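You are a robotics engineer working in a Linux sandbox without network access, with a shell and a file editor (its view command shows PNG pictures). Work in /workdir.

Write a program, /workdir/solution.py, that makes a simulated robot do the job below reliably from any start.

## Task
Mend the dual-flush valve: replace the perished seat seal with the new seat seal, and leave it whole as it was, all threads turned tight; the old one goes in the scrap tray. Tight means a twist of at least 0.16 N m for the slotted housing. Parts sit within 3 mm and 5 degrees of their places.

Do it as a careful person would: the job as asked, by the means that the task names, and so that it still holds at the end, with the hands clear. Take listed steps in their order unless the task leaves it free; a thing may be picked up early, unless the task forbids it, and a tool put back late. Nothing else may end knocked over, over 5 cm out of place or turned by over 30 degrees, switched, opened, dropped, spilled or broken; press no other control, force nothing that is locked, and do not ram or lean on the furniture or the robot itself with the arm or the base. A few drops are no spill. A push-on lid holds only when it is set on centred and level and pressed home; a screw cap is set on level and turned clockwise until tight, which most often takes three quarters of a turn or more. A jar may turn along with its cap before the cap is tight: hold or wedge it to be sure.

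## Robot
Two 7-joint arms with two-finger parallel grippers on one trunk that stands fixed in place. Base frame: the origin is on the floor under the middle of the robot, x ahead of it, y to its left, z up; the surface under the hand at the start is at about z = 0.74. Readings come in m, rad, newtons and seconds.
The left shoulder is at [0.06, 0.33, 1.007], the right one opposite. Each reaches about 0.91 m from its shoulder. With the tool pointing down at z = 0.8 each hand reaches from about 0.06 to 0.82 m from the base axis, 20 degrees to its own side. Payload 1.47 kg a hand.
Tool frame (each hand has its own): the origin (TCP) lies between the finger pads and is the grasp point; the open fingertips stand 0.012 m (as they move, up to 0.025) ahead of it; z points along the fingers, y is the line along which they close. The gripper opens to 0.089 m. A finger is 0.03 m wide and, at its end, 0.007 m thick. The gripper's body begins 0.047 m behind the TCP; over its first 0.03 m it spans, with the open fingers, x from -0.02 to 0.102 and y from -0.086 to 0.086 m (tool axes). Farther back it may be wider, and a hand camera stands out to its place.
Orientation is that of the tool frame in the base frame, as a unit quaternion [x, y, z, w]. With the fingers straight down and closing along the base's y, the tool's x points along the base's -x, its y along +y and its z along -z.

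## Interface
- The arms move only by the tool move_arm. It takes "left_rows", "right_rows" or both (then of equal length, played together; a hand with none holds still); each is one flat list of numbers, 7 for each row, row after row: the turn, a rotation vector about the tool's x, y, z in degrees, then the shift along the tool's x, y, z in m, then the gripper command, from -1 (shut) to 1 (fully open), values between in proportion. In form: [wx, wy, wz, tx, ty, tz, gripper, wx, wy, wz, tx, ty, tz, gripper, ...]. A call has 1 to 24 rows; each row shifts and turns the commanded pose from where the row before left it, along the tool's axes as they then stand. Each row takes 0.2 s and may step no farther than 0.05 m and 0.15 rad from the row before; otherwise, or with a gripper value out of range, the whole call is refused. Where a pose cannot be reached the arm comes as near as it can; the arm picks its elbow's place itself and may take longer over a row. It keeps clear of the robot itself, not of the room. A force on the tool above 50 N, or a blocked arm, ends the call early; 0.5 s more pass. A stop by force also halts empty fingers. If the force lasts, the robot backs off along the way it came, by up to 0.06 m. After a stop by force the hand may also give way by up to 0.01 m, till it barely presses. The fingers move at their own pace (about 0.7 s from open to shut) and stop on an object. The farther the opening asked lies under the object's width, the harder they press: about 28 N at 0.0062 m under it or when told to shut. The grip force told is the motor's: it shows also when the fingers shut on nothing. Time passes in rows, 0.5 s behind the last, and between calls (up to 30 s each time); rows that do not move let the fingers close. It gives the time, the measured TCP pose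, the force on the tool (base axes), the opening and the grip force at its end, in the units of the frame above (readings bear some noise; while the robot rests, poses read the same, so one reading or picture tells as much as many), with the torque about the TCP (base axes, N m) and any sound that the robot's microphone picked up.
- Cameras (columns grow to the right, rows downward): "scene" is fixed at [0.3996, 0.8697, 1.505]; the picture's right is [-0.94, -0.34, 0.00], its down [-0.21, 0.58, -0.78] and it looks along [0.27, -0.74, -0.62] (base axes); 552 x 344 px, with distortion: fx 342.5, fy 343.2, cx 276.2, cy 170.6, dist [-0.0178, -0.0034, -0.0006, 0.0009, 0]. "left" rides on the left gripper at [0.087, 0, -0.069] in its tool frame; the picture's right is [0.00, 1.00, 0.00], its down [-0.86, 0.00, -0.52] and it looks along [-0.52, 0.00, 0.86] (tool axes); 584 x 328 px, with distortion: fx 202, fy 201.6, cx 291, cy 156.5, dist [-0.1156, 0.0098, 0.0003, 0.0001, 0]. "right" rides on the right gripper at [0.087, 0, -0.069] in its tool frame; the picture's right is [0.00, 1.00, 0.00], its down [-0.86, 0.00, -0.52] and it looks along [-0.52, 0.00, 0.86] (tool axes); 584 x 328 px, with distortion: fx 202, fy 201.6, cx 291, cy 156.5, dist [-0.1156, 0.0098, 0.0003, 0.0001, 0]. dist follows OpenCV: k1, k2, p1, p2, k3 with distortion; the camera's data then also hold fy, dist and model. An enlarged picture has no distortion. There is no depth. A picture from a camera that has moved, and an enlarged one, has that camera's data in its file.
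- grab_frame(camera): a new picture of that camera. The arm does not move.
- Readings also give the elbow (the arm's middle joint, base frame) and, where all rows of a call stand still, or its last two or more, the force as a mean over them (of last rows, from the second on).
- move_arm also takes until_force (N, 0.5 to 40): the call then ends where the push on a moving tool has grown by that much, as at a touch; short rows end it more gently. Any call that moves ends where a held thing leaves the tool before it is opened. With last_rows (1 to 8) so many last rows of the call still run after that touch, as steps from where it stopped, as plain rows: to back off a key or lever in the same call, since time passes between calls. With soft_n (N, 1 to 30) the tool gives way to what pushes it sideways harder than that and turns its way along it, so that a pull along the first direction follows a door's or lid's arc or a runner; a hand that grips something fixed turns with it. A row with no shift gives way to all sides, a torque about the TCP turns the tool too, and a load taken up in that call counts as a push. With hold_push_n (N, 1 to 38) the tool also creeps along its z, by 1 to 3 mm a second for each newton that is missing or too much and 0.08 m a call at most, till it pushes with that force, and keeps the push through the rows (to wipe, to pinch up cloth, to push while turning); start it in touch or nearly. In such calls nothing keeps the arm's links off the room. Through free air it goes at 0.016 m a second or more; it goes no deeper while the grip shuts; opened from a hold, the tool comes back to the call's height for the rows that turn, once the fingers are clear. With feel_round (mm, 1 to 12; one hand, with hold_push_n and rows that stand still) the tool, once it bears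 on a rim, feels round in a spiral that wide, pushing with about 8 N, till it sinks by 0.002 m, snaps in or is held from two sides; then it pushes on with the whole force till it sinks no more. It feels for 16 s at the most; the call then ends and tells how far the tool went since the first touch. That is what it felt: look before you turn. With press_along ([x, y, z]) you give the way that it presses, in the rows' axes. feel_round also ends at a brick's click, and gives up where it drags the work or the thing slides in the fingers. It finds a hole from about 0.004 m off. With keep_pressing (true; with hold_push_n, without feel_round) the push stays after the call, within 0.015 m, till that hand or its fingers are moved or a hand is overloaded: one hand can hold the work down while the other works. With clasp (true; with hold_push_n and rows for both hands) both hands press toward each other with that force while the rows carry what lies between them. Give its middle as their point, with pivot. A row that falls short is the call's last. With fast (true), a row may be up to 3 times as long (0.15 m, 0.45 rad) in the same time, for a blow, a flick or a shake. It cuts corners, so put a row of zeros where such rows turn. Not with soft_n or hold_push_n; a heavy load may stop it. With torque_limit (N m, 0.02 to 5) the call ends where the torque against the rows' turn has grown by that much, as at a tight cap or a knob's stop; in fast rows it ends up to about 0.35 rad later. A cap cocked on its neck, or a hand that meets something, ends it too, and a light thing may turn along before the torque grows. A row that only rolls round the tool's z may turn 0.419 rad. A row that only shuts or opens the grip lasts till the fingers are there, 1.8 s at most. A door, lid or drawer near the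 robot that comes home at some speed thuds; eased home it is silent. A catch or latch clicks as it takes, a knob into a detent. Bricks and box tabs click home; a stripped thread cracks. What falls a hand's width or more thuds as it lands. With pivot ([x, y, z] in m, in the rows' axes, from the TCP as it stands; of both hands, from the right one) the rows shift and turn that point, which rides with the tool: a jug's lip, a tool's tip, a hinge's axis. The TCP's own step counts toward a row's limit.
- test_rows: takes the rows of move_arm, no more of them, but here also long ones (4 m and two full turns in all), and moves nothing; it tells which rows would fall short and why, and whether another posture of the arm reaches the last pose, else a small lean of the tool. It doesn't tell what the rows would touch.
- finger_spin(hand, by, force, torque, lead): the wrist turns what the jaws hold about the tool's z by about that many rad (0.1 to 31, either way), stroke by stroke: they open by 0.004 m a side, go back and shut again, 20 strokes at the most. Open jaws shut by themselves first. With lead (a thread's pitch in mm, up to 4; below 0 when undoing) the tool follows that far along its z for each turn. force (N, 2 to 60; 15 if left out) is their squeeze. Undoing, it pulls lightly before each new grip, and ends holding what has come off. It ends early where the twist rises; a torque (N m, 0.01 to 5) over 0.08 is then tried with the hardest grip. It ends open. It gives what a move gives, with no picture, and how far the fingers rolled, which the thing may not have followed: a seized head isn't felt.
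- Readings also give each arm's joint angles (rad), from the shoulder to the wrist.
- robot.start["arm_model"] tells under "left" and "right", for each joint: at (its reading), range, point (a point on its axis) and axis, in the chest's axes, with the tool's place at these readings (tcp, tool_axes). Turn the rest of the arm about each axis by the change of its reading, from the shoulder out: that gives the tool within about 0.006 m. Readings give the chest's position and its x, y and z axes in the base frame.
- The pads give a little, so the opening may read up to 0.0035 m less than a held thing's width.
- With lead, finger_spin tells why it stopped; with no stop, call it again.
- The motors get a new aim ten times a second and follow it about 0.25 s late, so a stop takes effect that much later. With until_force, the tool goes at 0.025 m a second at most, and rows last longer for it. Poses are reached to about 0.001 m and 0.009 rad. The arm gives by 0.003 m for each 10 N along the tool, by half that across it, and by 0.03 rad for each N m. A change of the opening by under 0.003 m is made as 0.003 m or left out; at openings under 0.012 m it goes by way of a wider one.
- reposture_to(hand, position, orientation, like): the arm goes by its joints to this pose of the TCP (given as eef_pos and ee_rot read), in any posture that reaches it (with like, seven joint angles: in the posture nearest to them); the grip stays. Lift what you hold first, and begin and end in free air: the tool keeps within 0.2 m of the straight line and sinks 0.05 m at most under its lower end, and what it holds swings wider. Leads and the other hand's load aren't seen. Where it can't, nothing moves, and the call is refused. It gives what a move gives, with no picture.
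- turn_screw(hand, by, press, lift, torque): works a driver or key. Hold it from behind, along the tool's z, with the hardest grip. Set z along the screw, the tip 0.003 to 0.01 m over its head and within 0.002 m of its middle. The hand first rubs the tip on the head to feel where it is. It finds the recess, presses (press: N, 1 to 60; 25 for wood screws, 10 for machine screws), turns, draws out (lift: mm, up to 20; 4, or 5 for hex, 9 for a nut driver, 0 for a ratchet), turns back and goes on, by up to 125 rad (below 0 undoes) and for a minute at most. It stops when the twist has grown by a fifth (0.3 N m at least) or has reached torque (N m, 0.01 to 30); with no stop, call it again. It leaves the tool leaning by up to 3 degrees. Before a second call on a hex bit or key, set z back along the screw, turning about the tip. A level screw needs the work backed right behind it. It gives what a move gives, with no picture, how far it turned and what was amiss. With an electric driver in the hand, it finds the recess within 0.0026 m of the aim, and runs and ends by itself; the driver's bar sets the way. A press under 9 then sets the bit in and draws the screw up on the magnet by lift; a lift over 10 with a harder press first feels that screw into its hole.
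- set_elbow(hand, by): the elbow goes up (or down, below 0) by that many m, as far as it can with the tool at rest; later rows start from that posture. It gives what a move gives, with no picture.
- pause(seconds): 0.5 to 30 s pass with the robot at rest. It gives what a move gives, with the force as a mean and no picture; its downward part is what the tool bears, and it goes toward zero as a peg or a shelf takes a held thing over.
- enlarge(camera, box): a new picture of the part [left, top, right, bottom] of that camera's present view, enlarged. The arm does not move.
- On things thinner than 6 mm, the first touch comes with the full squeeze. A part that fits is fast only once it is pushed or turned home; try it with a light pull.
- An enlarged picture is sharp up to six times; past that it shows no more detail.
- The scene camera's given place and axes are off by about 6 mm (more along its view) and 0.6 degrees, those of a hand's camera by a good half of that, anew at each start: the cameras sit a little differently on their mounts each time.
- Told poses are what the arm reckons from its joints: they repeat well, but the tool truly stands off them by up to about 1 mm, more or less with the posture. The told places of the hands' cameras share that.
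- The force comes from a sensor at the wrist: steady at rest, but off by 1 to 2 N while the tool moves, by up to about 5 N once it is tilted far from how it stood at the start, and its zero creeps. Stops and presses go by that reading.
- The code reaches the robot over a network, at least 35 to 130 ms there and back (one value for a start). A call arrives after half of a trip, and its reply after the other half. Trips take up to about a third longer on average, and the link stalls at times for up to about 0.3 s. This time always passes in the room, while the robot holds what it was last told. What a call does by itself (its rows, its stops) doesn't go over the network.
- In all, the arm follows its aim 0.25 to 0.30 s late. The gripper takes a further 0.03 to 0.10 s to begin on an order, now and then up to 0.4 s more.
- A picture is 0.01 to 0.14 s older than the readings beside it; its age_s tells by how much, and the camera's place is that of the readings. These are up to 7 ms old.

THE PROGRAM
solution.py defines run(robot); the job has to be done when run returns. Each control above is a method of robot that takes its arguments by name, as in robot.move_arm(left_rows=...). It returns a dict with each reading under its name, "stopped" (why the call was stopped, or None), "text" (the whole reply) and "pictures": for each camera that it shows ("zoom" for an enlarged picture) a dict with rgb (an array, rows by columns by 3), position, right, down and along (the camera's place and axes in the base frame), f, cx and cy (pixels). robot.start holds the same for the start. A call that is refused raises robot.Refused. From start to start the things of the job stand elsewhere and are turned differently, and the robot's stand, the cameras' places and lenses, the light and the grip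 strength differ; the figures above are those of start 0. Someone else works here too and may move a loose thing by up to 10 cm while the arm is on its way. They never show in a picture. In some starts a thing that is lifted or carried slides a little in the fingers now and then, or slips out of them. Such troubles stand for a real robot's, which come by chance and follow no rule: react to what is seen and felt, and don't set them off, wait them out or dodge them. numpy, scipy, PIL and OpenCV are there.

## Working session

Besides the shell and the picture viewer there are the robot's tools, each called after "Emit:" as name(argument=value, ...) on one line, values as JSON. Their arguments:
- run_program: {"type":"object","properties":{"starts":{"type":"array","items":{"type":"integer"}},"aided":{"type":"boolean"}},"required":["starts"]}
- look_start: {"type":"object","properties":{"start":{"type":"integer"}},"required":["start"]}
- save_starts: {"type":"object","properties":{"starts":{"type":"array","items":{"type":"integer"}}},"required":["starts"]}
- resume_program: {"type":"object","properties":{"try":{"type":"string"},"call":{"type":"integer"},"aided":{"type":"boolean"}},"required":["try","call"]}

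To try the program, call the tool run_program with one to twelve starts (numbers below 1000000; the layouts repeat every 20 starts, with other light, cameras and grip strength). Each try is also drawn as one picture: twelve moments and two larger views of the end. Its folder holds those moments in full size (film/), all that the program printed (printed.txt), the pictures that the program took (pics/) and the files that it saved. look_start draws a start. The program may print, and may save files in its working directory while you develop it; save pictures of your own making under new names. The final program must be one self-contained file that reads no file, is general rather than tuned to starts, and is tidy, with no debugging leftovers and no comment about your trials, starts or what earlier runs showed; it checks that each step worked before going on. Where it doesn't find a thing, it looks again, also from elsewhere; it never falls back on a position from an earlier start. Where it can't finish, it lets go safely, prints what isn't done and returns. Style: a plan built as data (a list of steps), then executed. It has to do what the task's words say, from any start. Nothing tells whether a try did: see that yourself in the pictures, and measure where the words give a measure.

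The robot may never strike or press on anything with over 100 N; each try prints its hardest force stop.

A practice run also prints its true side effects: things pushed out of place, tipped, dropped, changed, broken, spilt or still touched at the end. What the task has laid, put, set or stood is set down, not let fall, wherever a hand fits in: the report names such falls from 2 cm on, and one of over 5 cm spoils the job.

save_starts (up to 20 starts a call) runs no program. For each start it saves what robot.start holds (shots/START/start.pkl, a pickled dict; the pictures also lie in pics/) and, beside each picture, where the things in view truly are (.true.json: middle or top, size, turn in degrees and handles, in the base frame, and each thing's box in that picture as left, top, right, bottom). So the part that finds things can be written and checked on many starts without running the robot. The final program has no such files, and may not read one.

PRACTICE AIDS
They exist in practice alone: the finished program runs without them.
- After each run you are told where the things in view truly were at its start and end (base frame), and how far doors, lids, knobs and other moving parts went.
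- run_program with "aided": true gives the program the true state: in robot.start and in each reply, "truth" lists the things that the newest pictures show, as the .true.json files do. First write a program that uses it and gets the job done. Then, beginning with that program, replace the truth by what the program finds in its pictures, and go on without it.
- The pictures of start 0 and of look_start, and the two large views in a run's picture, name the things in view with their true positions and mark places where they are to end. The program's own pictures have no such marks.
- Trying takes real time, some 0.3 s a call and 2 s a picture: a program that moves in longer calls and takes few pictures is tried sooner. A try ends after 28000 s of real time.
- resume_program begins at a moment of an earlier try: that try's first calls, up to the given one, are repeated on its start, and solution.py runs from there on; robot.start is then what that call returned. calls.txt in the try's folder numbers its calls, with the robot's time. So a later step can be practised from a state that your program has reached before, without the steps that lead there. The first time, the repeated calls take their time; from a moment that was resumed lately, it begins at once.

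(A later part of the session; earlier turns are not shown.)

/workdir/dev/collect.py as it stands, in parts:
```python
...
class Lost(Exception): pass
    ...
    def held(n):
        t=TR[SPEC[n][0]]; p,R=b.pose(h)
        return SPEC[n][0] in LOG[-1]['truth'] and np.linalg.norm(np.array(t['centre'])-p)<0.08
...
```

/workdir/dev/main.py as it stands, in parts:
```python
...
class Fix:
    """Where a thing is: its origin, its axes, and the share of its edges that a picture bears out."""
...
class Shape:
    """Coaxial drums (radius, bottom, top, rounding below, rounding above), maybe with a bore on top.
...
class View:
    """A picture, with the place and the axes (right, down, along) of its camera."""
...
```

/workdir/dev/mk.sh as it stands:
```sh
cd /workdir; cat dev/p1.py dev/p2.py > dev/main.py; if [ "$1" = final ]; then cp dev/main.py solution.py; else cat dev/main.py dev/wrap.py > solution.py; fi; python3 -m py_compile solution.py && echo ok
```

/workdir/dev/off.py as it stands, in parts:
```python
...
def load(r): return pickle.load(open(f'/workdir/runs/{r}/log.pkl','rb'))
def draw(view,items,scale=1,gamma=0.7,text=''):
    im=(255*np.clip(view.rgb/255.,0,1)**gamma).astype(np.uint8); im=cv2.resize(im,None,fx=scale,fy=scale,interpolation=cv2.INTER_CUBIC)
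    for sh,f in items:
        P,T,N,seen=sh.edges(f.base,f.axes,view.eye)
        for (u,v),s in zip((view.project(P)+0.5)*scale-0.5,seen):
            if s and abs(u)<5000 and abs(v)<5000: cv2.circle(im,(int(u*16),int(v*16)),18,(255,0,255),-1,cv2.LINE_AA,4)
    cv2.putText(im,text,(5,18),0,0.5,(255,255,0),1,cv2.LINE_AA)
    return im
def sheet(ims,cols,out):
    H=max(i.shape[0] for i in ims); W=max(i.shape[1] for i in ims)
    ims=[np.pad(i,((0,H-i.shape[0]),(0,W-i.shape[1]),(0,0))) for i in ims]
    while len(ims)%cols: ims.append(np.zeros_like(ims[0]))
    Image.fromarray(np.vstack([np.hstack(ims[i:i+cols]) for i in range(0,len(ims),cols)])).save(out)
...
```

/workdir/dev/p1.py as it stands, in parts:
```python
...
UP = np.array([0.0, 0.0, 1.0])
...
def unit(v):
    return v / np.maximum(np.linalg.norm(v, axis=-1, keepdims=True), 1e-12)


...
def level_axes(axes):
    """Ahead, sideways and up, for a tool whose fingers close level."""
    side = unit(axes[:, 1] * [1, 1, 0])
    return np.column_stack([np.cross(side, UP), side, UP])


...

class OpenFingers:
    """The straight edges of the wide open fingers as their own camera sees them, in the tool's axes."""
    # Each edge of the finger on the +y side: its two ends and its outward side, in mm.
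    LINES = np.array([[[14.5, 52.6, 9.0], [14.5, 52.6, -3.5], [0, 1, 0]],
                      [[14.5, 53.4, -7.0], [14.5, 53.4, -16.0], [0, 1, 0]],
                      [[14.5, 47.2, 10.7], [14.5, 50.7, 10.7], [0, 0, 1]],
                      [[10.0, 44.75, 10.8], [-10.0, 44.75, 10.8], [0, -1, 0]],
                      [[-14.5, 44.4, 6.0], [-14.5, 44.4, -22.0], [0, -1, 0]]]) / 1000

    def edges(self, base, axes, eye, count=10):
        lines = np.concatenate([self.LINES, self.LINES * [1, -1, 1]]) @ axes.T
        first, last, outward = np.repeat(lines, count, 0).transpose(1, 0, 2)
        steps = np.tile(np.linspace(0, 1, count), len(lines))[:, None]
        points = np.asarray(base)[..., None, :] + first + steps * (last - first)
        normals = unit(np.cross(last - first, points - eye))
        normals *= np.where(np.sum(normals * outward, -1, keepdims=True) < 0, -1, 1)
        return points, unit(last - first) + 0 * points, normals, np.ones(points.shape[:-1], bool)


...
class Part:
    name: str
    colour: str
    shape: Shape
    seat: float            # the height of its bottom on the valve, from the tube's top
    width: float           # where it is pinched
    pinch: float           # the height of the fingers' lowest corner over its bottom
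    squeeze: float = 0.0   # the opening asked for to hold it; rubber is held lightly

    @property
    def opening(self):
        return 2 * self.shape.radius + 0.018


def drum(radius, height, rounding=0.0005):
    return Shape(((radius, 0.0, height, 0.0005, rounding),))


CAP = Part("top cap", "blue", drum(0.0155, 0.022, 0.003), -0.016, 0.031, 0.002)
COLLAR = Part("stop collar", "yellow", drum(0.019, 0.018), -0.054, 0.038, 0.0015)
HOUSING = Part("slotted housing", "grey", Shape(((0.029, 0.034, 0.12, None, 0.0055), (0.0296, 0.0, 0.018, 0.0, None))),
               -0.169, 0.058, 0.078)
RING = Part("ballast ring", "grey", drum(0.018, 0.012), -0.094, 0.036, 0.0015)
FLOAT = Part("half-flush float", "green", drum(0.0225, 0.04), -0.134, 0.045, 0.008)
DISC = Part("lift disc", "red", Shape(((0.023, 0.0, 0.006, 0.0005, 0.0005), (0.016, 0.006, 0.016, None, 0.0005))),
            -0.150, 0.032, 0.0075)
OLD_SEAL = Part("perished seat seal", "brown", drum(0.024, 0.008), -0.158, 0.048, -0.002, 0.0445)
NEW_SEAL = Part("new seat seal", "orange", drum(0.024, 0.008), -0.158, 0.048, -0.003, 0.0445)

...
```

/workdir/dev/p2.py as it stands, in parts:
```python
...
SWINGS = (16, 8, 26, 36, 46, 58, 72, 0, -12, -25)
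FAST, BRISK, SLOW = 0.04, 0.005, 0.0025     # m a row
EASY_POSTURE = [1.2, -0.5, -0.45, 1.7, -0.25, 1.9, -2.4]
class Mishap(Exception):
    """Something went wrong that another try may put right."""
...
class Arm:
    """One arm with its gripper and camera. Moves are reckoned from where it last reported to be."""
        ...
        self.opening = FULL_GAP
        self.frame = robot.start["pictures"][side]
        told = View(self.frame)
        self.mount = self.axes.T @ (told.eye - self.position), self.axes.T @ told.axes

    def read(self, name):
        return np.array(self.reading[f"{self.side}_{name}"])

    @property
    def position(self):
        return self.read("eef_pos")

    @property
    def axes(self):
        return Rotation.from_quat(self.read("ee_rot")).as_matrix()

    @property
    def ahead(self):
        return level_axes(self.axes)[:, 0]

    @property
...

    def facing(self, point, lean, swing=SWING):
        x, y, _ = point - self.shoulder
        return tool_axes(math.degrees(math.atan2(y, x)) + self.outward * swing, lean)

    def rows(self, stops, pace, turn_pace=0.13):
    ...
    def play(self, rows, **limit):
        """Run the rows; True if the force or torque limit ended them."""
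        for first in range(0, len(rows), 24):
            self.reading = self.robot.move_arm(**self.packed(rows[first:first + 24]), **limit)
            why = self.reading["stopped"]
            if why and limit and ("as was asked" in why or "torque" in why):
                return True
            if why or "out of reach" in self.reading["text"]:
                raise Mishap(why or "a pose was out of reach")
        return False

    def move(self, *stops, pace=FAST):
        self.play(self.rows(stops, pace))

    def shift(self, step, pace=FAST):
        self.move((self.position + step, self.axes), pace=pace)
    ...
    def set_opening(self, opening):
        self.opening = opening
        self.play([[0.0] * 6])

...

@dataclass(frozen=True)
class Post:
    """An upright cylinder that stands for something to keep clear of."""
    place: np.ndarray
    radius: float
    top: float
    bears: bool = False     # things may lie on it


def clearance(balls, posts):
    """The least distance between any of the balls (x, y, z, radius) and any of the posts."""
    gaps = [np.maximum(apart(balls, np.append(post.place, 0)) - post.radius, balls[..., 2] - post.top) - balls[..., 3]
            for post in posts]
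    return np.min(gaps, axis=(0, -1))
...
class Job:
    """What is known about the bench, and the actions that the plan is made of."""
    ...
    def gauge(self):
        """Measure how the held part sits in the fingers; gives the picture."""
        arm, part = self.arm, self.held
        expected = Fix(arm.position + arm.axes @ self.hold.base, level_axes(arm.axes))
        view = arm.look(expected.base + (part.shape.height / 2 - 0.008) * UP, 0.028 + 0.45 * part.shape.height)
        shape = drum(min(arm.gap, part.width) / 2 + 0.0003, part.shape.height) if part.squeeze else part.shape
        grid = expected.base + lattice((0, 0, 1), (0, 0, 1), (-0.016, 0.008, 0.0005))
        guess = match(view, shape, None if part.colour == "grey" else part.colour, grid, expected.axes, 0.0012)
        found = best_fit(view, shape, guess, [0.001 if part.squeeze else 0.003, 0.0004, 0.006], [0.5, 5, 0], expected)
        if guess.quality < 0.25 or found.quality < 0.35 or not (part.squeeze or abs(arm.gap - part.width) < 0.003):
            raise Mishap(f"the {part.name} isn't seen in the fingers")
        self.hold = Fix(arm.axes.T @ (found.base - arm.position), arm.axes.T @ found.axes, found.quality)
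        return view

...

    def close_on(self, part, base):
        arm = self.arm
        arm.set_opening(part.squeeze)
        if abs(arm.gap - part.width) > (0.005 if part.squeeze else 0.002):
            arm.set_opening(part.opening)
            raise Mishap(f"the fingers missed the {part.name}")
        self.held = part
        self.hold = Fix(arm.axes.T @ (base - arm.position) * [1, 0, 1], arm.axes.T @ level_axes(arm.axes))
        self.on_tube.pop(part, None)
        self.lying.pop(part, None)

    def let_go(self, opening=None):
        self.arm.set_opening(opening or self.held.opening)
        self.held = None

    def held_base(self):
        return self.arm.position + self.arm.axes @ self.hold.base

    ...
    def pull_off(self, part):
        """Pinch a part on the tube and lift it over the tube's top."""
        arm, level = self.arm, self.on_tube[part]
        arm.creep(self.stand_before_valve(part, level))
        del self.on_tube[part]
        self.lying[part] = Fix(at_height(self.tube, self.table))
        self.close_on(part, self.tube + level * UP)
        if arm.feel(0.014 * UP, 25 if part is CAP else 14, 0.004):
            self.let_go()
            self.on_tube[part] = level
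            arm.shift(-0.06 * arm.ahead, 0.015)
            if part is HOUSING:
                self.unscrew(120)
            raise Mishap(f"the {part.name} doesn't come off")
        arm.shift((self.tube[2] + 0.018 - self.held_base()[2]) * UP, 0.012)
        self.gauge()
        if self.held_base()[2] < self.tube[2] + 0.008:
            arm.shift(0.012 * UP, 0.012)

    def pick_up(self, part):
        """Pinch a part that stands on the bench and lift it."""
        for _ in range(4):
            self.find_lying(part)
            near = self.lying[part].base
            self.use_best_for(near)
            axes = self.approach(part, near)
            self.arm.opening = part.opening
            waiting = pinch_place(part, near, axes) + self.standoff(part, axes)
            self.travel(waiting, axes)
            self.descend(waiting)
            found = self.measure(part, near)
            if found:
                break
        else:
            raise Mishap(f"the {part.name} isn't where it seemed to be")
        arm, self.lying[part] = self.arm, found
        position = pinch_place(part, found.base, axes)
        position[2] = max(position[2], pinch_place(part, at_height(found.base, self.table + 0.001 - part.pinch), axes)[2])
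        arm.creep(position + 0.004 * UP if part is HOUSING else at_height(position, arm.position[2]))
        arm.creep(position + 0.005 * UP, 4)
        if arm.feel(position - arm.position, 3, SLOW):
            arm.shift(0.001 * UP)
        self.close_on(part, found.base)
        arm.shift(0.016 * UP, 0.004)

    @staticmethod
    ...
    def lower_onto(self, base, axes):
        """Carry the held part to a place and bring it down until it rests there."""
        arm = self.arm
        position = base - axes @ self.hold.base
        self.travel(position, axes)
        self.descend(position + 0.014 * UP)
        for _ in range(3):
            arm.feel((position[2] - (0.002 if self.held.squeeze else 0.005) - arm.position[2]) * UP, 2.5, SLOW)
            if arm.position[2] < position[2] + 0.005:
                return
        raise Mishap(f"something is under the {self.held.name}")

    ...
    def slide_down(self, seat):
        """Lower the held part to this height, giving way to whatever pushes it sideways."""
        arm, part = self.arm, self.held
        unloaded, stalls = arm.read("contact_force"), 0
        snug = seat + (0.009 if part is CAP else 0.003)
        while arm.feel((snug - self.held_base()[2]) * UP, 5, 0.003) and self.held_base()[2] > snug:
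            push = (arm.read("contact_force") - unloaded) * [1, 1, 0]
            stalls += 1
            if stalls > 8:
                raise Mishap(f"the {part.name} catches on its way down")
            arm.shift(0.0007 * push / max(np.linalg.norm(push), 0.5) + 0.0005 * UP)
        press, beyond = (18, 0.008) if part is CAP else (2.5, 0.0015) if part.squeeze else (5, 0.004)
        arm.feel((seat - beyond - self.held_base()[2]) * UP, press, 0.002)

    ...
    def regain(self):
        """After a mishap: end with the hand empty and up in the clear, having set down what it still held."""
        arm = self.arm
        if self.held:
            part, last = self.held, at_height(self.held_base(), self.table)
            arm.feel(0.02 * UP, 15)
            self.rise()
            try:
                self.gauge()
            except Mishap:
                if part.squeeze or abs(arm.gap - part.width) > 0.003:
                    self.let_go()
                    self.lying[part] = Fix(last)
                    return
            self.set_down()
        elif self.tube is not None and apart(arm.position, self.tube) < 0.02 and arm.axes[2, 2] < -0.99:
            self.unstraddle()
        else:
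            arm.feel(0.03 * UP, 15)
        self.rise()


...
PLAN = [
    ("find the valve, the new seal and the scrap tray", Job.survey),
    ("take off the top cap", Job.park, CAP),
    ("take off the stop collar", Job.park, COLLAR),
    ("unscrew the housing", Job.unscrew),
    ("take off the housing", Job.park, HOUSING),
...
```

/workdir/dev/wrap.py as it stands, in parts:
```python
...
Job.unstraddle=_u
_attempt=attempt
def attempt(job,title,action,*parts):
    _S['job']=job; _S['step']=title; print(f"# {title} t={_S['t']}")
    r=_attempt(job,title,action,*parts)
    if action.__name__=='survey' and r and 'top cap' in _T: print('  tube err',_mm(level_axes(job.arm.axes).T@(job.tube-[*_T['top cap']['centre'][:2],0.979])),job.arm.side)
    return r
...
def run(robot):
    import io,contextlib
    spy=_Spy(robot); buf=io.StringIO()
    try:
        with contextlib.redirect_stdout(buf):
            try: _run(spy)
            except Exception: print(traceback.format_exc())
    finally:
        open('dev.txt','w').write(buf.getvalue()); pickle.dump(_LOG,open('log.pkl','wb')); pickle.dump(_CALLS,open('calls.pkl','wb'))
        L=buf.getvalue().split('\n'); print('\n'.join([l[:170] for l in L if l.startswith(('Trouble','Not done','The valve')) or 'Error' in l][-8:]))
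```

Emit:
resume_program(try="017_start20", call=234, aided=true)

```text
start 20: the program ran to its end; ended at 738 s after 397 calls; force stops 0; side effects: none; picture: runs/026_start20/film.png
truly, at the start (base frame, m): new seat seal middle [0.623, 0.455, 0.76], turned -83.0 degrees; stop collar middle [0.61, 0.16, 0.934], turned -90.0 degrees; slotted housing middle [0.61, 0.16, 0.865], turned -90.0 degrees; top cap middle [0.61, 0.16, 0.974], turned -90.0 degrees; scrap top [0.612, -0.101, 0.744], turned -57.0 degrees
truly, at the end (base frame, m): new seat seal middle [0.623, 0.455, 0.76], turned -91.0 degrees; lift disc middle [0.29, -0.28, 0.748], turned -142.0 degrees; half-flush float middle [0.312, -0.161, 0.76], turned -136.0 degrees; ballast ring middle [0.47, 0.539, 0.746], turned -46.0 degrees; stop collar middle [0.352, -0.041, 0.749], turned -124.0 degrees; slotted housing middle [0.451, -0.281, 0.8], turned -116.0 degrees; top cap middle [0.452, 0.021, 0.751], turned -111.0 degrees; perished seat seal middle [0.618, -0.103, 0.748], turned -109.0 degrees; scrap top [0.612, -0.101, 0.744], turned -57.0 degrees; new seal board middle [0.624, 0.464, 0.75], turned -94.0 degrees; repair stand middle [0.61, 0.16, 0.859], turned -90.0 degrees; dual-flush valve leaflet middle [0.883, 0.263, 0.873], turned -91.0 degrees
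.04 pre 5 gap 0.048 tilt 6 rel [1.3 0.4 6.8] gap 0.0408 gf 2.2 tilt 5
0.037 0.04 pre 6 gap 0.0475 tilt 7 rel [  2.3   7.4 -31. ] gap 0.0372 gf 0.0 tilt 21
0.033 0.04 pre 20 gap 0.0484 tilt 26 rel [9.3 1.1 6.8] gap 0.0484 gf 22.7 tilt 21
0.033 0.004 pre 26 gap 0.048 tilt 34 rel [2.  1.5 7.9] gap 0.0475 gf 23.1 tilt 30
0.0445 0.04 pre 24 gap 0.0488 tilt 30 rel [-0.1  1.4  4.6] gap 0.0475 gf 5.4 tilt 23
0.041 0.04 pre 20 gap 0.0484 tilt 25 rel [-0.3 -0.9  8.2] gap 0.0475 gf 12.6 tilt 22
0.037 0.04 pre 18 gap 0.048 tilt 19 rel [-1.9 -0.4  7. ] gap 0.048 gf 22.3 tilt 19
0.033 0.04 pre 18 gap 0.048 tilt 19 rel [ 0.9 -1.   8.9] gap 0.048 gf 23.2 tilt 19
0.033 0.004 pre 18 gap 0.048 tilt 21 rel [ 1.7 -0.1  6.6] gap 0.048 gf 23.3 tilt 21
0.0445 0.04 pre 19 gap 0.0475 tilt 19 rel [ 1.5 -0.2  8.1] gap 0.048 gf 8.5 tilt 19
0.041 0.04 pre 19 gap 0.048 tilt 19 rel [1.2 0.2 7.8] gap 0.048 gf 22.1 tilt 20
0.037 0.04 pre 18 gap 0.048 tilt 19 rel [0.3 0.1 7.3] gap 0.048 gf 23.1 tilt 19
0.033 0.04 pre 18 gap 0.048 tilt 20 rel [0.2 0.6 7.6] gap 0.048 gf 22.8 tilt 20
0.033 0.004 pre 17 gap 0.048 tilt 16 rel [ 1.9 -0.1  6.9] gap 0.0408 gf 22.2 tilt 12
0.0445 0.04 pre 10 gap 0.048 tilt 10 rel [-1.   0.4  4.4] gap 0.0444 gf 1.1 tilt 10
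  alarm0.041 0.04 pre 10 gap 0.0473 tilt 10 rel [-0.1 -0.6  4.5] gap 0.0396 gf 2.8 tilt 11
0.037 0.04 pre 12 gap 0.0473 tilt 12 rel [0.2 0.2 6.9] gap 0.0389 gf 3.7 tilt 12
0.033 0.04 pre 14 gap 0.0475 tilt 15 rel [-0.2  0.1  5.2] gap 0.036 gf 6.8 tilt 14
0.033 0.004 pre 19 gap 0.0475 tilt 18 rel [0.3 0.2 4.8] gap 0.0352 gf 6.2 tilt 15
0.0445 0.04 pre 26 gap 0.0475 tilt 26 rel [-0.2  0.1  4.4] gap 0.0444 gf 0.3 tilt 26
0.041 0.04 pre 25 gap 0.0475 tilt 25 rel [-0.8  0.   6. ] gap 0.04 gf 3.1 tilt 25
0.037 0.04 pre 24 gap 0.0473 tilt 24 rel [-0.3  0.2  4.3] gap 0.0384 gf 3.6 tilt 24
0.033 0.04 pre 26 gap 0.0473 tilt 26 rel [-1.   0.9  5.1] gap 0.0352 gf 5.3 tilt 25
0.033 0.004 pre 26 gap 0.0475 tilt 26 rel [0.1 0.4 4.1] gap 0.0355 gf 5.8 tilt 26
0.0445 0.04 pre 26 gap 0.0473 tilt 27 rel [ 2.  -0.7  3.5] gap 0.0439 gf 0.8 tilt 28
0.041 0.04 pre 25 gap 0.0473 tilt 26 rel [ -1.2   0.3 -33.1] gap 0.0437 gf 0.0 tilt 25
0.037 0.04 pre 25 gap 0.0475 tilt 25 rel [ -2.2  -0.9 -33.1] gap 0.0372 gf 0.1 tilt 27
0.033 0.04 pre 26 gap 0.0475 tilt 28 rel [1.5 1.  4.9] gap 0.0352 gf 6.4 tilt 28
0.033 0.004 pre 25 gap 0.0475 tilt 25 rel [2.5 0.3 5.1] gap 0.0352 gf 6.0 tilt 26
0.0445 0.04 pre 25 gap 0.0473 tilt 25 rel [ 0.8 -0.2  4. ] gap 0.0444 gf 1.1 tilt 26
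  alarm
```

```bash
cd /workdir && head -12 runs/026_start20/printed.txt | cut -c1-140; cat > dev/t11.py <<'E'
import sys; sys.path.insert(0,'/workdir/dev')
from off import *
L=load('017_start20'); e=[e for e in L if e['tag']=='measure' and e['t']>396][0]
p,R=e['pose']; eye,ax=e['mount']; v=View(e['pic'],p+R@eye,R@ax)
e0=[e for e in L if e['tag']=='measure' and e['t']>376][0]
ims=[]
for e in (e0,e):
  p,R=e['pose']; eye,ax=e['mount']; v=View(e['pic'],p+R@eye,R@ax)
  im=draw(v,[(Shape(((0.02,0.004,0.016,0,0),)),Fix(np.array([0.623,0.455,0.74]))),(Shape(((0.0145,0.0215,0.022,0,0),)),Fix(np.array([0.623,0.455,0.74])))],2,0.7)
  ims.append(im[:,250:950])
sheet(ims,2,'/workdir/m.png')
E
python3 dev/t11.py
```

```text
0.041 0.04 pre 0 gap 0.048 tilt 2 rel [ 1.  -0.2  5.5] gap 0.0404 gf 2.4 tilt 2
0.037 0.04 pre 0 gap 0.048 tilt 2 rel [-0.5  0.1  4.7] gap 0.0391 gf 3.3 tilt 1
0.033 0.04 pre 0 gap 0.048 tilt 2 rel [0.5 0.5 6.1] gap 0.0355 gf 6.1 tilt 2
0.033 0.004 pre 0 gap 0.0475 tilt 0 rel [ 0.5 -0.3  5.4] gap 0.0437 gf 21.8 tilt 1
0.0445 0.04 pre 6 gap 0.0484 tilt 7 rel [ 0.9 -0.8  6.6] gap 0.0444 gf 1.0 tilt 6
0.041 0.04 pre 7 gap 0.0424 tilt 7 rel [0.3 0.6 7.1] gap 0.0424 gf 2.0 tilt 7
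0.037 0.04 pre 0 gap 0.048 tilt 1 rel [2.8 0.1 4.4] gap 0.0389 gf 3.4 tilt 1
0.033 0.04 pre 7 gap 0.048 tilt 7 rel [1.3 1.2 8.1] gap 0.0355 gf 4.3 tilt 7
0.033 0.004 pre 8 gap 0.0396 tilt 8 rel [-0.6  0.4  7.4] gap 0.0379 gf 18.3 tilt 7
0.0445 0.04 pre 7 gap 0.0475 tilt 7 rel [-0.  -0.3  4.3] gap 0.0439 gf 0.9 tilt 7
0.041 0.04 pre 5 gap 0.048 tilt 6 rel [1.3 0.4 6.8] gap 0.0408 gf 2.2 tilt 5
0.037 0.04 pre 6 gap 0.0475 tilt 7 rel [  2.3   7.4 -31. ] gap 0.0372 gf 0.0 tilt 21
```

View /workdir/m.png

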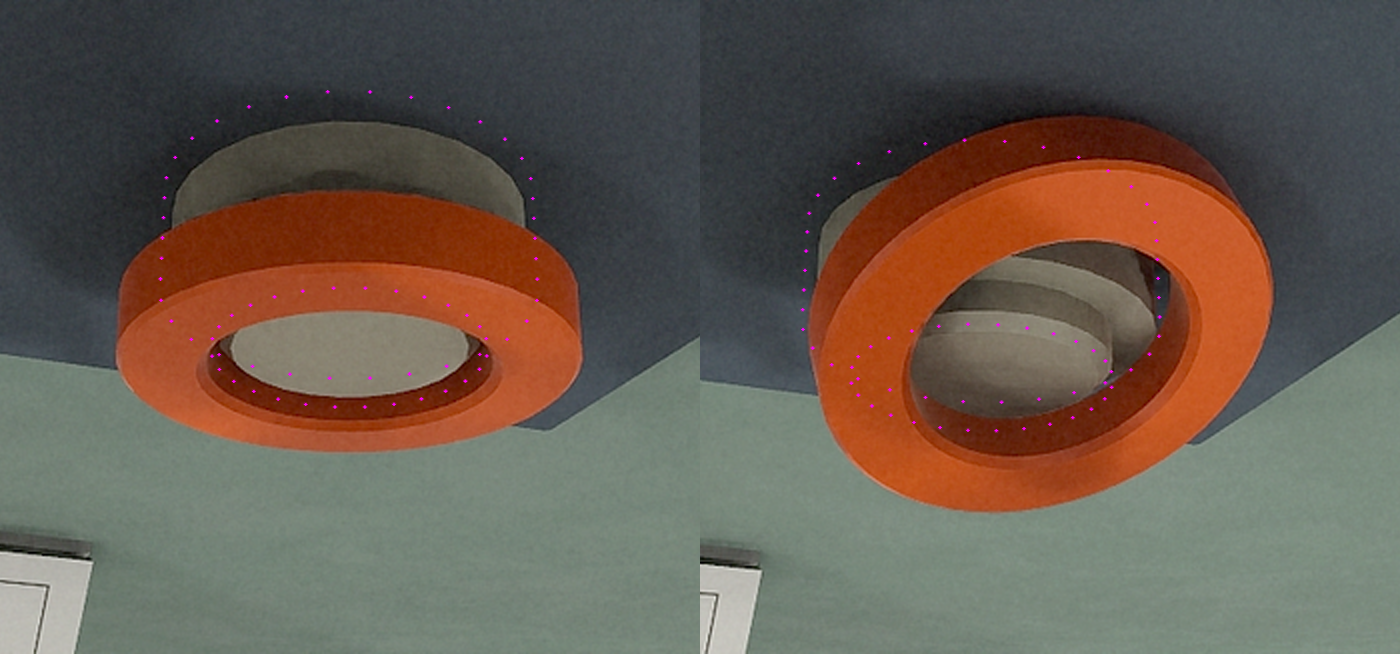

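```bash
cd /workdir && python3 - <<'E'
p='dev/p1.py'; s=open(p).read()
s=s.replace('''    squeeze: float = 0.0   # the opening asked for to hold it; rubber is held lightly
''','''    grip: float = 0.0      # the opening asked for to take it; the fingers shut fully on all but rubber
    squeeze: float = 0.0   # and to carry it, once it is lifted
''')
s=s.replace('''-0.158, 0.048, -0.002, 0.0445)''','''-0.158, 0.048, -0.006, 0.027, 0.027)''').replace('''-0.158, 0.048, -0.003, 0.0445)''','''-0.158, 0.048, -0.0055, 0.0435, 0.038)''')
s=s.replace('''        return 2 * self.shape.radius + 0.018
''','''        return 2 * self.shape.radius + 0.017

    @property
    def rubber(self):
        return self.grip > 0
''')
open(p,'w').write(s)

p='dev/p2.py'; s=open(p).read()
s=s.replace('''        """Run the rows; True if the force or torque limit ended them."""''','''        """Run the rows; True if a limit ended them, or a report of a loss while the fingers still press on rubber."""''')
s=s.replace('''            if why and limit and ("as was asked" in why or "torque" in why):
                return True
''','''            if why and limit and ("as was asked" in why or "torque" in why):
                return True
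            if why and "left the tool" in why and self.opening and self.pressing:
                return True
''')
s=s.replace('''        self.play(self.rows(stops, pace))

    def shift''','''        if self.play(self.rows(stops, pace)):
            self.play(self.rows(stops[-1:], pace))

    def shift''')
s=s.replace('''    def facing(self''','''    @property
    def pressing(self):
        return self.read("gripper_force") > 0.45

    def facing(self''')
s=s.replace('FAST, BRISK, SLOW = 0.04, 0.005, 0.0025     # m a row','SWIFT, FAST, BRISK, SLOW = 0.0499, 0.04, 0.005, 0.0025      # m a row')
s=s.replace('''        shape = drum(min(arm.gap, part.width) / 2 + 0.0003, part.shape.height) if part.squeeze else part.shape
''','''        shape = part.shape
''')
s=s.replace("[0.001 if part.squeeze else 0.003, 0.0004, 0.006]","[0.001 if part.rubber else 0.003, 0.0004, 0.006]")
s=s.replace('''not (part.squeeze or abs(arm.gap - part.width) < 0.003):''','''not self.holding():''')
s=s.replace('''        arm.set_opening(part.squeeze)
        if abs(arm.gap - part.width) > (0.005 if part.squeeze else 0.002):
            arm.set_opening(part.opening)
            raise Mishap(f"the fingers missed the {part.name}")
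        self.held = part
        self.hold = Fix(arm.axes.T @ (base - arm.position) * [1, 0, 1], arm.axes.T @ level_axes(arm.axes))
''','''        self.held = part
        self.hold = Fix(arm.axes.T @ (base - arm.position) * [1, 0, 1], arm.axes.T @ level_axes(arm.axes))
        arm.set_opening(part.grip)
        if not self.holding():
            self.let_go()
            raise Mishap(f"the fingers missed the {part.name}")
''')
s=s.replace('''    def close_on(self''','''    def holding(self):
        return self.arm.pressing if self.held.rubber else abs(self.arm.gap - self.held.width) < 0.0025

    def close_on(self''')
s=s.replace('''        arm.shift((self.tube[2] + 0.018 - self.held_base()[2]) * UP, 0.012)
''','''        if part.rubber:     # it goes soft as it leaves the tube, and would drop back if that took long
            arm.shift(0.249 * UP, SWIFT)
        else:
            arm.shift((self.tube[2] + 0.018 - self.held_base()[2]) * UP, 0.012)
''')
s=s.replace('''        arm.shift(0.016 * UP, 0.004)
''','''        arm.shift(0.03 * UP, FAST if part.rubber else 0.006)
        if part.squeeze != part.grip:
            arm.set_opening(part.squeeze)
        self.gauge()
''')
s=s.replace("(0.002 if self.held.squeeze else 0.005)","0.005").replace("(2.5, 0.0015) if part.squeeze","(3, 0.002) if part.rubber")
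s=s.replace("if part.squeeze or abs(arm.gap - part.width) > 0.003:","if not self.holding():")
open(p,'w').write(s)
E
grep -n "squeeze" dev/p2.py; ls runs/025_start20/pics | tail -2; python3 - <<'E'
from PIL import Image
import glob
a=sorted(glob.glob('/workdir/runs/025_start20/pics/*left.png'))[1]; b=sorted(glob.glob('/workdir/runs/026_start20/pics/*left.png'))[5]
ims=[Image.open(f).crop((192,100,392,230)).resize((800,520),Image.LANCZOS) for f in (a,b)]
m=Image.new('RGB',(1600,520)); [m.paste(i,(800*k,0)) for k,i in enumerate(ims)]; m.save('/workdir/m.png')
E
```

```text
525:        if part.squeeze != part.grip:
526:            arm.set_opening(part.squeeze)
993_left.json
993_left.png
```

View /workdir/m.png

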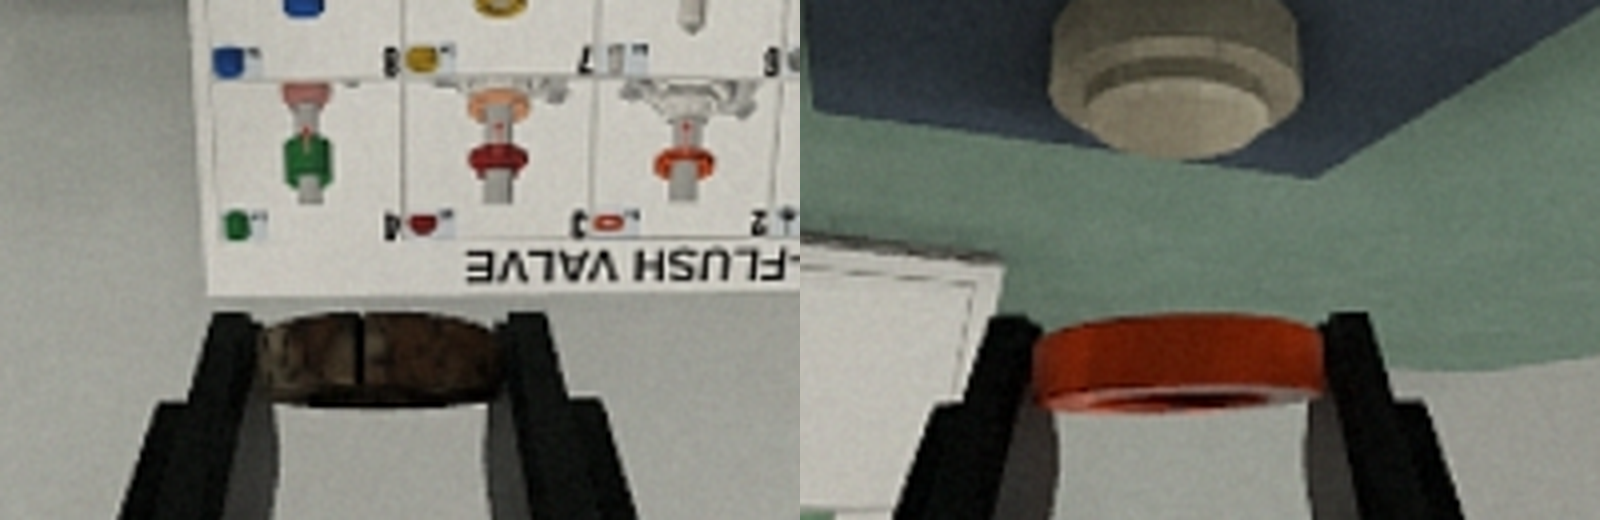

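```bash
cd /workdir && python3 - <<'E'
p='dev/p1.py'; s=open(p).read()
s=s.replace('''class OpenFingers:''','''@dataclass(frozen=True)
class Squashed:
    """A rubber shape pressed to a share of its width along its y."""
    shape: Shape
    share: float

    def edges(self, base, axes, eye, count=14):
        stretch, origin = axes @ np.diag([self.share ** -0.5, self.share, 1]) @ axes.T, np.asarray(base)[..., None, :]
        points, tangents, normals, seen = self.shape.edges(base, axes, origin + (eye - origin) @ np.linalg.inv(stretch), count)
        return origin + (points - origin) @ stretch, unit(tangents @ stretch), unit(normals @ np.linalg.inv(stretch)), seen


class OpenFingers:''')
s=s.replace("stretch, origin = axes @ np.diag([self.share ** -0.5, self.share, 1]) @ axes.T, np.asarray(base)[..., None, :]","stretch = axes @ np.diag([self.share ** -0.5, self.share, 1]) @ axes.T\n        origin = np.asarray(base)[..., None, :]")
open(p,'w').write(s)
p='dev/p2.py'; s=open(p).read()
s=s.replace('''        shape = part.shape
''','''        shape = Squashed(part.shape, min(arm.gap / part.width, 1.0)) if part.rubber else part.shape
''')
open(p,'w').write(s)
p='dev/wrap.py'; s=open(p).read()
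s=s.replace('''_attempt=attempt
def attempt(job,title,action,*parts):
''','''_STATES=[]; _PARTS={p.name:p for p in (CAP,COLLAR,HOUSING,RING,FLOAT,DISC,OLD_SEAL,NEW_SEAL)}
def _enc(v,job):
    if isinstance(v,Part): return ('@part',v.name)
    if isinstance(v,Arm): return ('@arm',v.side)
    if isinstance(v,Fix): return ('@fix',v.base,v.axes,v.quality)
    if isinstance(v,View): return ('@view',v.picture,v.eye,v.axes)
    if isinstance(v,dict): return ('@dict',[(_enc(a,job),_enc(b,job)) for a,b in v.items()])
    if isinstance(v,(set,list)): return ('@'+type(v).__name__,[_enc(a,job) for a in v])
    return v
def _dec(v,arms):
    if not(isinstance(v,tuple) and v and isinstance(v[0],str) and v[0][0]=='@'): return v
    k=v[0][1:]
    if k=='part': return _PARTS[v[1]]
    if k=='arm': return arms[v[1]]
    if k=='fix': return Fix(*v[1:])
    if k=='view': return View(*v[1:])
    if k=='dict': return {_dec(a,arms):_dec(b,arms) for a,b in v[1]}
    return dict(set=set,list=list)[k](_dec(a,arms) for a in v[1])
def _save(job,title):
    _STATES.append(dict(title=title,call=len(_CALLS),job={k:_enc(v,job) for k,v in job.__dict__.items() if k!='robot'},arms={a.side:{k:v for k,v in a.__dict__.items() if k not in('robot','reading')} for a in job.arms}))
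if '_RESUME' in globals():
    import base64,zlib
    _R=pickle.loads(zlib.decompress(base64.b64decode(_RESUME))); PLAN=PLAN[[s[0] for s in PLAN].index(_R['title']):]
    def _init(job,robot):
        arms={}
        for s,d in _R['arms'].items(): a=arms[s]=Arm.__new__(Arm); a.__dict__.update(d,robot=robot,reading=_R['reading'])
        job.__dict__.update(globals().get('_EXTRA',{})); job.__dict__.update({k:_dec(v,arms) for k,v in _R['job'].items()},robot=robot)
    Job.__init__=_init
_attempt=attempt
def attempt(job,title,action,*parts):
    _save(job,title); _STATES[-1]['reading']={k:v for k,v in job.arm.reading.items() if k not in('pictures','truth')}
''')
s=s.replace('''print(f"# {title} t={_S['t']}")''','''print(f"# {title} t={_S['t']} call={len(_CALLS)}")''')
s=s.replace("pickle.dump(_CALLS,open('calls.pkl','wb'))","pickle.dump(_CALLS,open('calls.pkl','wb')); pickle.dump(_STATES,open('states.pkl','wb'))")
open(p,'w').write(s)
E
cat > dev/mkr.py <<'E'
import pickle,base64,zlib,sys
S=pickle.load(open(f'/workdir/runs/{sys.argv[1]}/states.pkl','rb')); s=[x for x in S if sys.argv[2] in x['title']][0]
for a in s['arms'].values(): a['frame']=dict(a['frame'],rgb=a['frame']['rgb']*0)
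R=lambda f:open('/workdir/dev/'+f).read()
open('/workdir/solution.py','w').write(R('p1.py')+R('p2.py')+'\n_RESUME=%r\n'%base64.b64encode(zlib.compress(pickle.dumps(s)))+R('wrap.py')+(R(sys.argv[3]) if len(sys.argv)>3 else ''))
print(s['title'],'call',s['call'])
E
sh dev/mk.sh
```

```text
ok
```

Emit:
run_program(starts=[20,21,22,23], aided=true)

```text
start 20: the program ran to its end; ended at 611 s after 422 calls; force stops 0; side effects: none; picture: runs/027_start20/film.png
truly, at the start (base frame, m): new seat seal middle [0.623, 0.455, 0.76], turned -83.0 degrees; stop collar middle [0.61, 0.16, 0.934], turned -90.0 degrees; slotted housing middle [0.61, 0.16, 0.865], turned -90.0 degrees; top cap middle [0.61, 0.16, 0.974], turned -90.0 degrees; scrap top [0.612, -0.101, 0.744], turned -57.0 degrees
truly, at the end (base frame, m): new seat seal middle [0.531, 0.341, 0.744], turned -85.0 degrees; lift disc middle [0.29, -0.301, 0.748], turned -133.0 degrees; half-flush float middle [0.291, -0.141, 0.76], turned -137.0 degrees; ballast ring middle [0.469, 0.54, 0.746], turned -45.0 degrees; stop collar middle [0.349, -0.04, 0.749], turned -124.0 degrees; slotted housing middle [0.389, -0.2, 0.8], turned -113.0 degrees; top cap middle [0.452, 0.019, 0.751], turned -111.0 degrees; perished seat seal middle [0.618, -0.103, 0.748], turned -109.0 degrees; scrap top [0.613, -0.101, 0.744], turned -57.0 degrees
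Trouble while trying to fit the new seal: the new seat seal isn't seen in the fingers
Trouble while getting clear: something is under the new seat seal
Trouble while getting clear: something is under the new seat seal
Trouble while getting clear: something is under the new seat seal
Trouble while getting clear: something is under the new seat seal
Trouble while trying to fit the new seal: the new seat seal isn't where it seemed to be
Trouble while trying to fit the new seal: the new seat seal isn't where it seemed to be
Not done: fit the new seal; fit the lift disc; fit the float; fit the ballast ring; fit the housing; screw the housing tight; fit the stop collar; press on the top cap

start 21: the program ran to its end; ended at 676 s after 482 calls; force stops 2, the hardest at 50 N; side effects: none; picture: runs/027_start21/film.png
truly, at the start (base frame, m): new seat seal middle [0.684, 0.12, 0.76], turned -103.0 degrees; stop collar middle [0.66, -0.19, 0.934], turned -90.0 degrees; slotted housing middle [0.66, -0.19, 0.865], turned -90.0 degrees; top cap middle [0.66, -0.19, 0.974], turned -90.0 degrees; scrap top [0.666, -0.514, 0.744], turned -127.0 degrees
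truly, at the end (base frame, m): 
Trouble while trying to fit the ballast ring: the ballast ring isn't down on its seat
Trouble while trying to fit the ballast ring: stopped in row 1 (right hand): the held thing left the tool; the commanded pose is now the measured one
Trouble while getting clear: stopped in row 3 (right hand): the force on the tool passed its limit at 50 N (the readings are from after the stop); the commanded pose is n
Trouble while getting clear: stopped in row 3 (right hand): the force on the tool passed its limit at 50 N (the readings are from after the stop); the commanded pose is n
Trouble while getting clear: stopped in row 2 (right hand): the held thing left the tool; the commanded pose is now the measured one
Trouble while trying to fit the ballast ring: the ballast ring is nowhere to be seen
Trouble while trying to fit the ballast ring: the ballast ring is nowhere to be seen
Not done: fit the ballast ring; fit the housing; screw the housing tight; fit the stop collar; press on the top cap

start 22: the program ran to its end; ended at 658 s after 453 calls; force stops 0; side effects: none; picture: runs/027_start22/film.png
truly, at the start (base frame, m): new seat seal middle [0.599, 0.244, 0.76], turned -64.0 degrees; stop collar middle [0.61, -0.04, 0.934], turned -90.0 degrees; slotted housing middle [0.61, -0.04, 0.865], turned -90.0 degrees; top cap middle [0.61, -0.04, 0.974], turned -90.0 degrees; perished seat seal middle [0.61, -0.04, 0.825], turned -90.0 degrees; scrap top [0.649, -0.351, 0.744], turned -115.0 degrees
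truly, at the end (base frame, m): new seat seal middle [0.609, -0.04, 0.825], turned -85.0 degrees; stop collar middle [0.611, -0.04, 0.934], turned -90.0 degrees; slotted housing middle [0.61, -0.04, 0.865], turned -67.0 degrees; top cap middle [0.61, -0.04, 0.974], turned -90.0 degrees; perished seat seal middle [0.653, -0.351, 0.748], turned -120.0 degrees; scrap top [0.649, -0.351, 0.744], turned -115.0 degrees
The valve is mended.

start 23: the program ran to its end; ended at 652 s after 451 calls; force stops 0; side effects: none; picture: runs/027_start23/film.png
truly, at the start (base frame, m): new seat seal middle [0.608, 0.276, 0.76], turned -63.0 degrees; stop collar middle [0.61, -0.04, 0.934], turned -90.0 degrees; slotted housing middle [0.61, -0.04, 0.865], turned -90.0 degrees; top cap middle [0.61, -0.04, 0.974], turned -90.0 degrees; perished seat seal middle [0.61, -0.04, 0.825], turned -90.0 degrees; scrap top [0.659, -0.313, 0.744], turned -70.0 degrees
truly, at the end (base frame, m): new seat seal middle [0.61, -0.039, 0.825], turned -87.0 degrees; stop collar middle [0.61, -0.04, 0.934], turned -90.0 degrees; slotted housing middle [0.61, -0.04, 0.865], turned -69.0 degrees; top cap middle [0.61, -0.04, 0.974], turned -90.0 degrees; perished seat seal middle [0.663, -0.316, 0.748], turned -117.0 degrees; scrap top [0.66, -0.312, 0.744], turned -69.0 degrees
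The valve is mended.
```

```bash
cd /workdir; sed -n '/^# lay the/,$p' runs/027_start20/dev.txt | head -40 | cut -c1-170; echo; sed -n '/^# fit the float/,$p' runs/027_start21/dev.txt | head -40 | cut -c1-190
```

```text
# lay the perished seal in the scrap tray t=274.4 call=172
  hand perished  t=293.7 q=0.78 tilt=2.2 err=[-1.1, 0.2, 0.6] T=0 yaw=-90.0
     slide [0.8, 0.0, -2.6] gap 0.0312 gf 11.9
  tray [4.2, -2.2]
  tray [2.8, -1.9]
  spot perished  t=315.2 q=1.00 tilt=0.0 err=[1.2, -0.4, -3.3] T=0 yaw=-109.0
# fit the new seal t=315.2 call=199
  spot new seat  t=318.8 q=0.99 tilt=0.0 err=[-0.6, -1.4, 0.7] T=0 yaw=-83.0
  near new seat  t=327.1 q=1.00 tilt=0.0 err=[1.0, 0.3, 0.2] T=0 yaw=-83.0
   ! t=335.7 ['stopped in row 1 (left hand): the held thing left the tool; the commanded pose is now the measured one']
Trouble while trying to fit the new seal: stopped in row 1 (left hand): the held thing left the tool; the commanded pose is now the measured one
  spot new seat  t=342.2 q=1.00 tilt=0.0 err=[-0.2, -0.2, -1.3] T=9 yaw=-74.0
  near new seat  t=350.4 NONE true=([0.626, 0.454, 0.762], 9) seen=True
  spot new seat  t=354.3 q=0.96 tilt=0.0 err=[0.6, -1.1, -1.3] T=9 yaw=-74.0
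  near new seat  t=364.1 NONE true=([0.626, 0.454, 0.762], 9) seen=True
  spot new seat  t=367.8 q=0.99 tilt=0.0 err=[1.9, -0.5, -1.3] T=9 yaw=-74.0
  near new seat  t=377.6 NONE true=([0.626, 0.454, 0.762], 9) seen=True
  spot new seat  t=381.3 q=0.99 tilt=0.0 err=[-0.7, -1.6, -1.3] T=9 yaw=-74.0
  near new seat  t=389.7 NONE true=([0.626, 0.454, 0.762], 9) seen=True
Trouble while trying to fit the new seal: the new seat seal isn't where it seemed to be
  spot new seat  t=395.6 q=1.00 tilt=0.0 err=[0.6, -1.1, -1.3] T=9 yaw=-74.0
  near new seat  t=404.0 q=0.52 tilt=0.0 err=[0.1, -0.3, -0.4] T=9 yaw=-74.0
Trouble while trying to fit the new seal: the new seat seal isn't seen in the fingers
  spot at [-0.08  0.18]
Trouble while getting clear: something is under the new seat seal
  hand new seat  t=434.1 q=0.44 tilt=2.2 err=[-1.6, -0.1, 0.5] T=9 yaw=-86.0
     slide [0.0, 0.2, 0.0] gap 0.0376 gf 4.5
  spot at [-0.08  0.18]
Trouble while getting clear: something is under the new seat seal
  hand new seat  t=452.0 q=0.53 tilt=1.1 err=[-0.6, 0.3, -0.2] T=7 yaw=-85.0
     slide [0.2, 0.3, -0.6] gap 0.0376 gf 4.2
  spot at [-0.08  0.18]
Trouble while getting clear: something is under the new seat seal
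  hand new seat  t=470.0 q=0.47 tilt=2.0 err=[-0.3, -0.2, -0.1] T=7 yaw=-85.0
     slide [0.3, 0.3, 0.0] gap 0.0376 gf 4.4
  spot at [-0.08  0.18]
Trouble while getting clear: something is under the new seat seal
  hand new seat  t=487.9 q=0.40 tilt=1.1 err=[-0.3, 0.4, -2.0] T=7 yaw=-85.0
     slide [0.4, 0.4, -1.9] gap 0.0376 gf 4.3
  spot at [-0.08  0.18]

# fit the float t=444.6 call=290
  spot half-flus t=449.5 q=1.00 tilt=0.0 at=[523.1, -9.7, 740.7]
  near half-flus t=458.2 q=0.83 tilt=0.0 at=[520.8, -10.9, 740.3]
  hand half-flus t=466.4 q=0.73 tilt=0.3 at=[520.6, -11.4, 770.2]
     slide [0.6, 0.1, 0.7] gap 0.0448 gf 23.2
  hand half-flus t=472.6 q=0.71 tilt=0.3 at=[660.7, -190.7, 992.4]
     slide [0.6, 0.0, 0.7] gap 0.0448 gf 22.9
  down 0.4 [-1.6  0.5  0.3] stops 1
  seat half-flus t=490.9 q=0.93 tilt=0.8 at=[660.9, -190.0, 845.5]
     level -0.2
# fit the ballast ring t=490.9 call=320
  spot ballast r t=496.5 q=1.00 tilt=0.0 at=[480.1, -530.4, 740.7]
  near ballast r t=505.5 q=0.89 tilt=0.0 at=[479.7, -528.6, 740.3]
  hand ballast r t=512.8 q=0.87 tilt=0.1 at=[479.7, -528.6, 770.3]
     slide [0.7, 0.0, -0.1] gap 0.036 gf 23.0
   ! t=514.2 ['stopped in row 4 (right hand): the held thing left the tool; the commanded pose is now the measured one']
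Trouble while trying to fit the ballast ring: stopped in row 4 (right hand): the held thing left the tool; the commanded pose is now the measured one
  spot ballast r t=520.2 q=1.00 tilt=0.0 at=[489.3, -509.2, 740.7]
  near ballast r t=528.3 q=0.84 tilt=0.0 at=[488.8, -507.3, 740.5]
  hand ballast r t=535.9 q=0.83 tilt=0.3 at=[488.7, -507.6, 769.4]
     slide [1.0, 0.1, -0.3] gap 0.0356 gf 22.9
  hand ballast r t=542.5 q=0.90 tilt=0.6 at=[659.6, -190.4, 987.8]
     slide [0.4, 0.0, -5.3] gap 0.0352 gf 23.0
  down 0.8 [-1.6  0.2  0.6] stops 1
  seat ballast r t=558.0 q=0.89 tilt=3.2 at=[660.6, -188.9, 882.9]
     level -2.8
Trouble while trying to fit the ballast ring: the ballast ring isn't down on its seat
   ! t=571.0 ['stopped in row 1 (right hand): the held thing left the tool; the commanded pose is now the measured one']
Trouble while trying to fit the ballast ring: stopped in row 1 (right hand): the held thing left the tool; the commanded pose is now the measured one
   ! t=573.7 ['stopped in row 3 (right hand): the force on the tool passed its limit at 50 N (the readings are from after the stop); the commanded pose is now the measured one']
Trouble while getting clear: stopped in row 3 (right hand): the force on the tool passed its limit at 50 N (the readings are from after the stop); the commanded pose is now the measured one
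   ! t=576.8 ['stopped in row 3 (right hand): the force on the tool passed its limit at 50 N (the readings are from after the stop); the commanded pose is now the measured one']
Trouble while getting clear: stopped in row 3 (right hand): the force on the tool passed its limit at 50 N (the readings are from after the stop); the commanded pose is now the measured one
   ! t=579.8 ['stopped in row 2 (right hand): the held thing left the tool; the commanded pose is now the measured one']
Trouble while getting clear: stopped in row 2 (right hand): the held thing left the tool; the commanded pose is now the measured one
  seat ballast r t=587.3 NONE true=None seen=False
  spot ballast r t=590.6 NONE true=None seen=False
  spot ballast r t=591.9 NONE true=None seen=False
  spot ballast r t=594.1 NONE true=None seen=False
  spot ballast r t=597.3 NONE true=None seen=False
```

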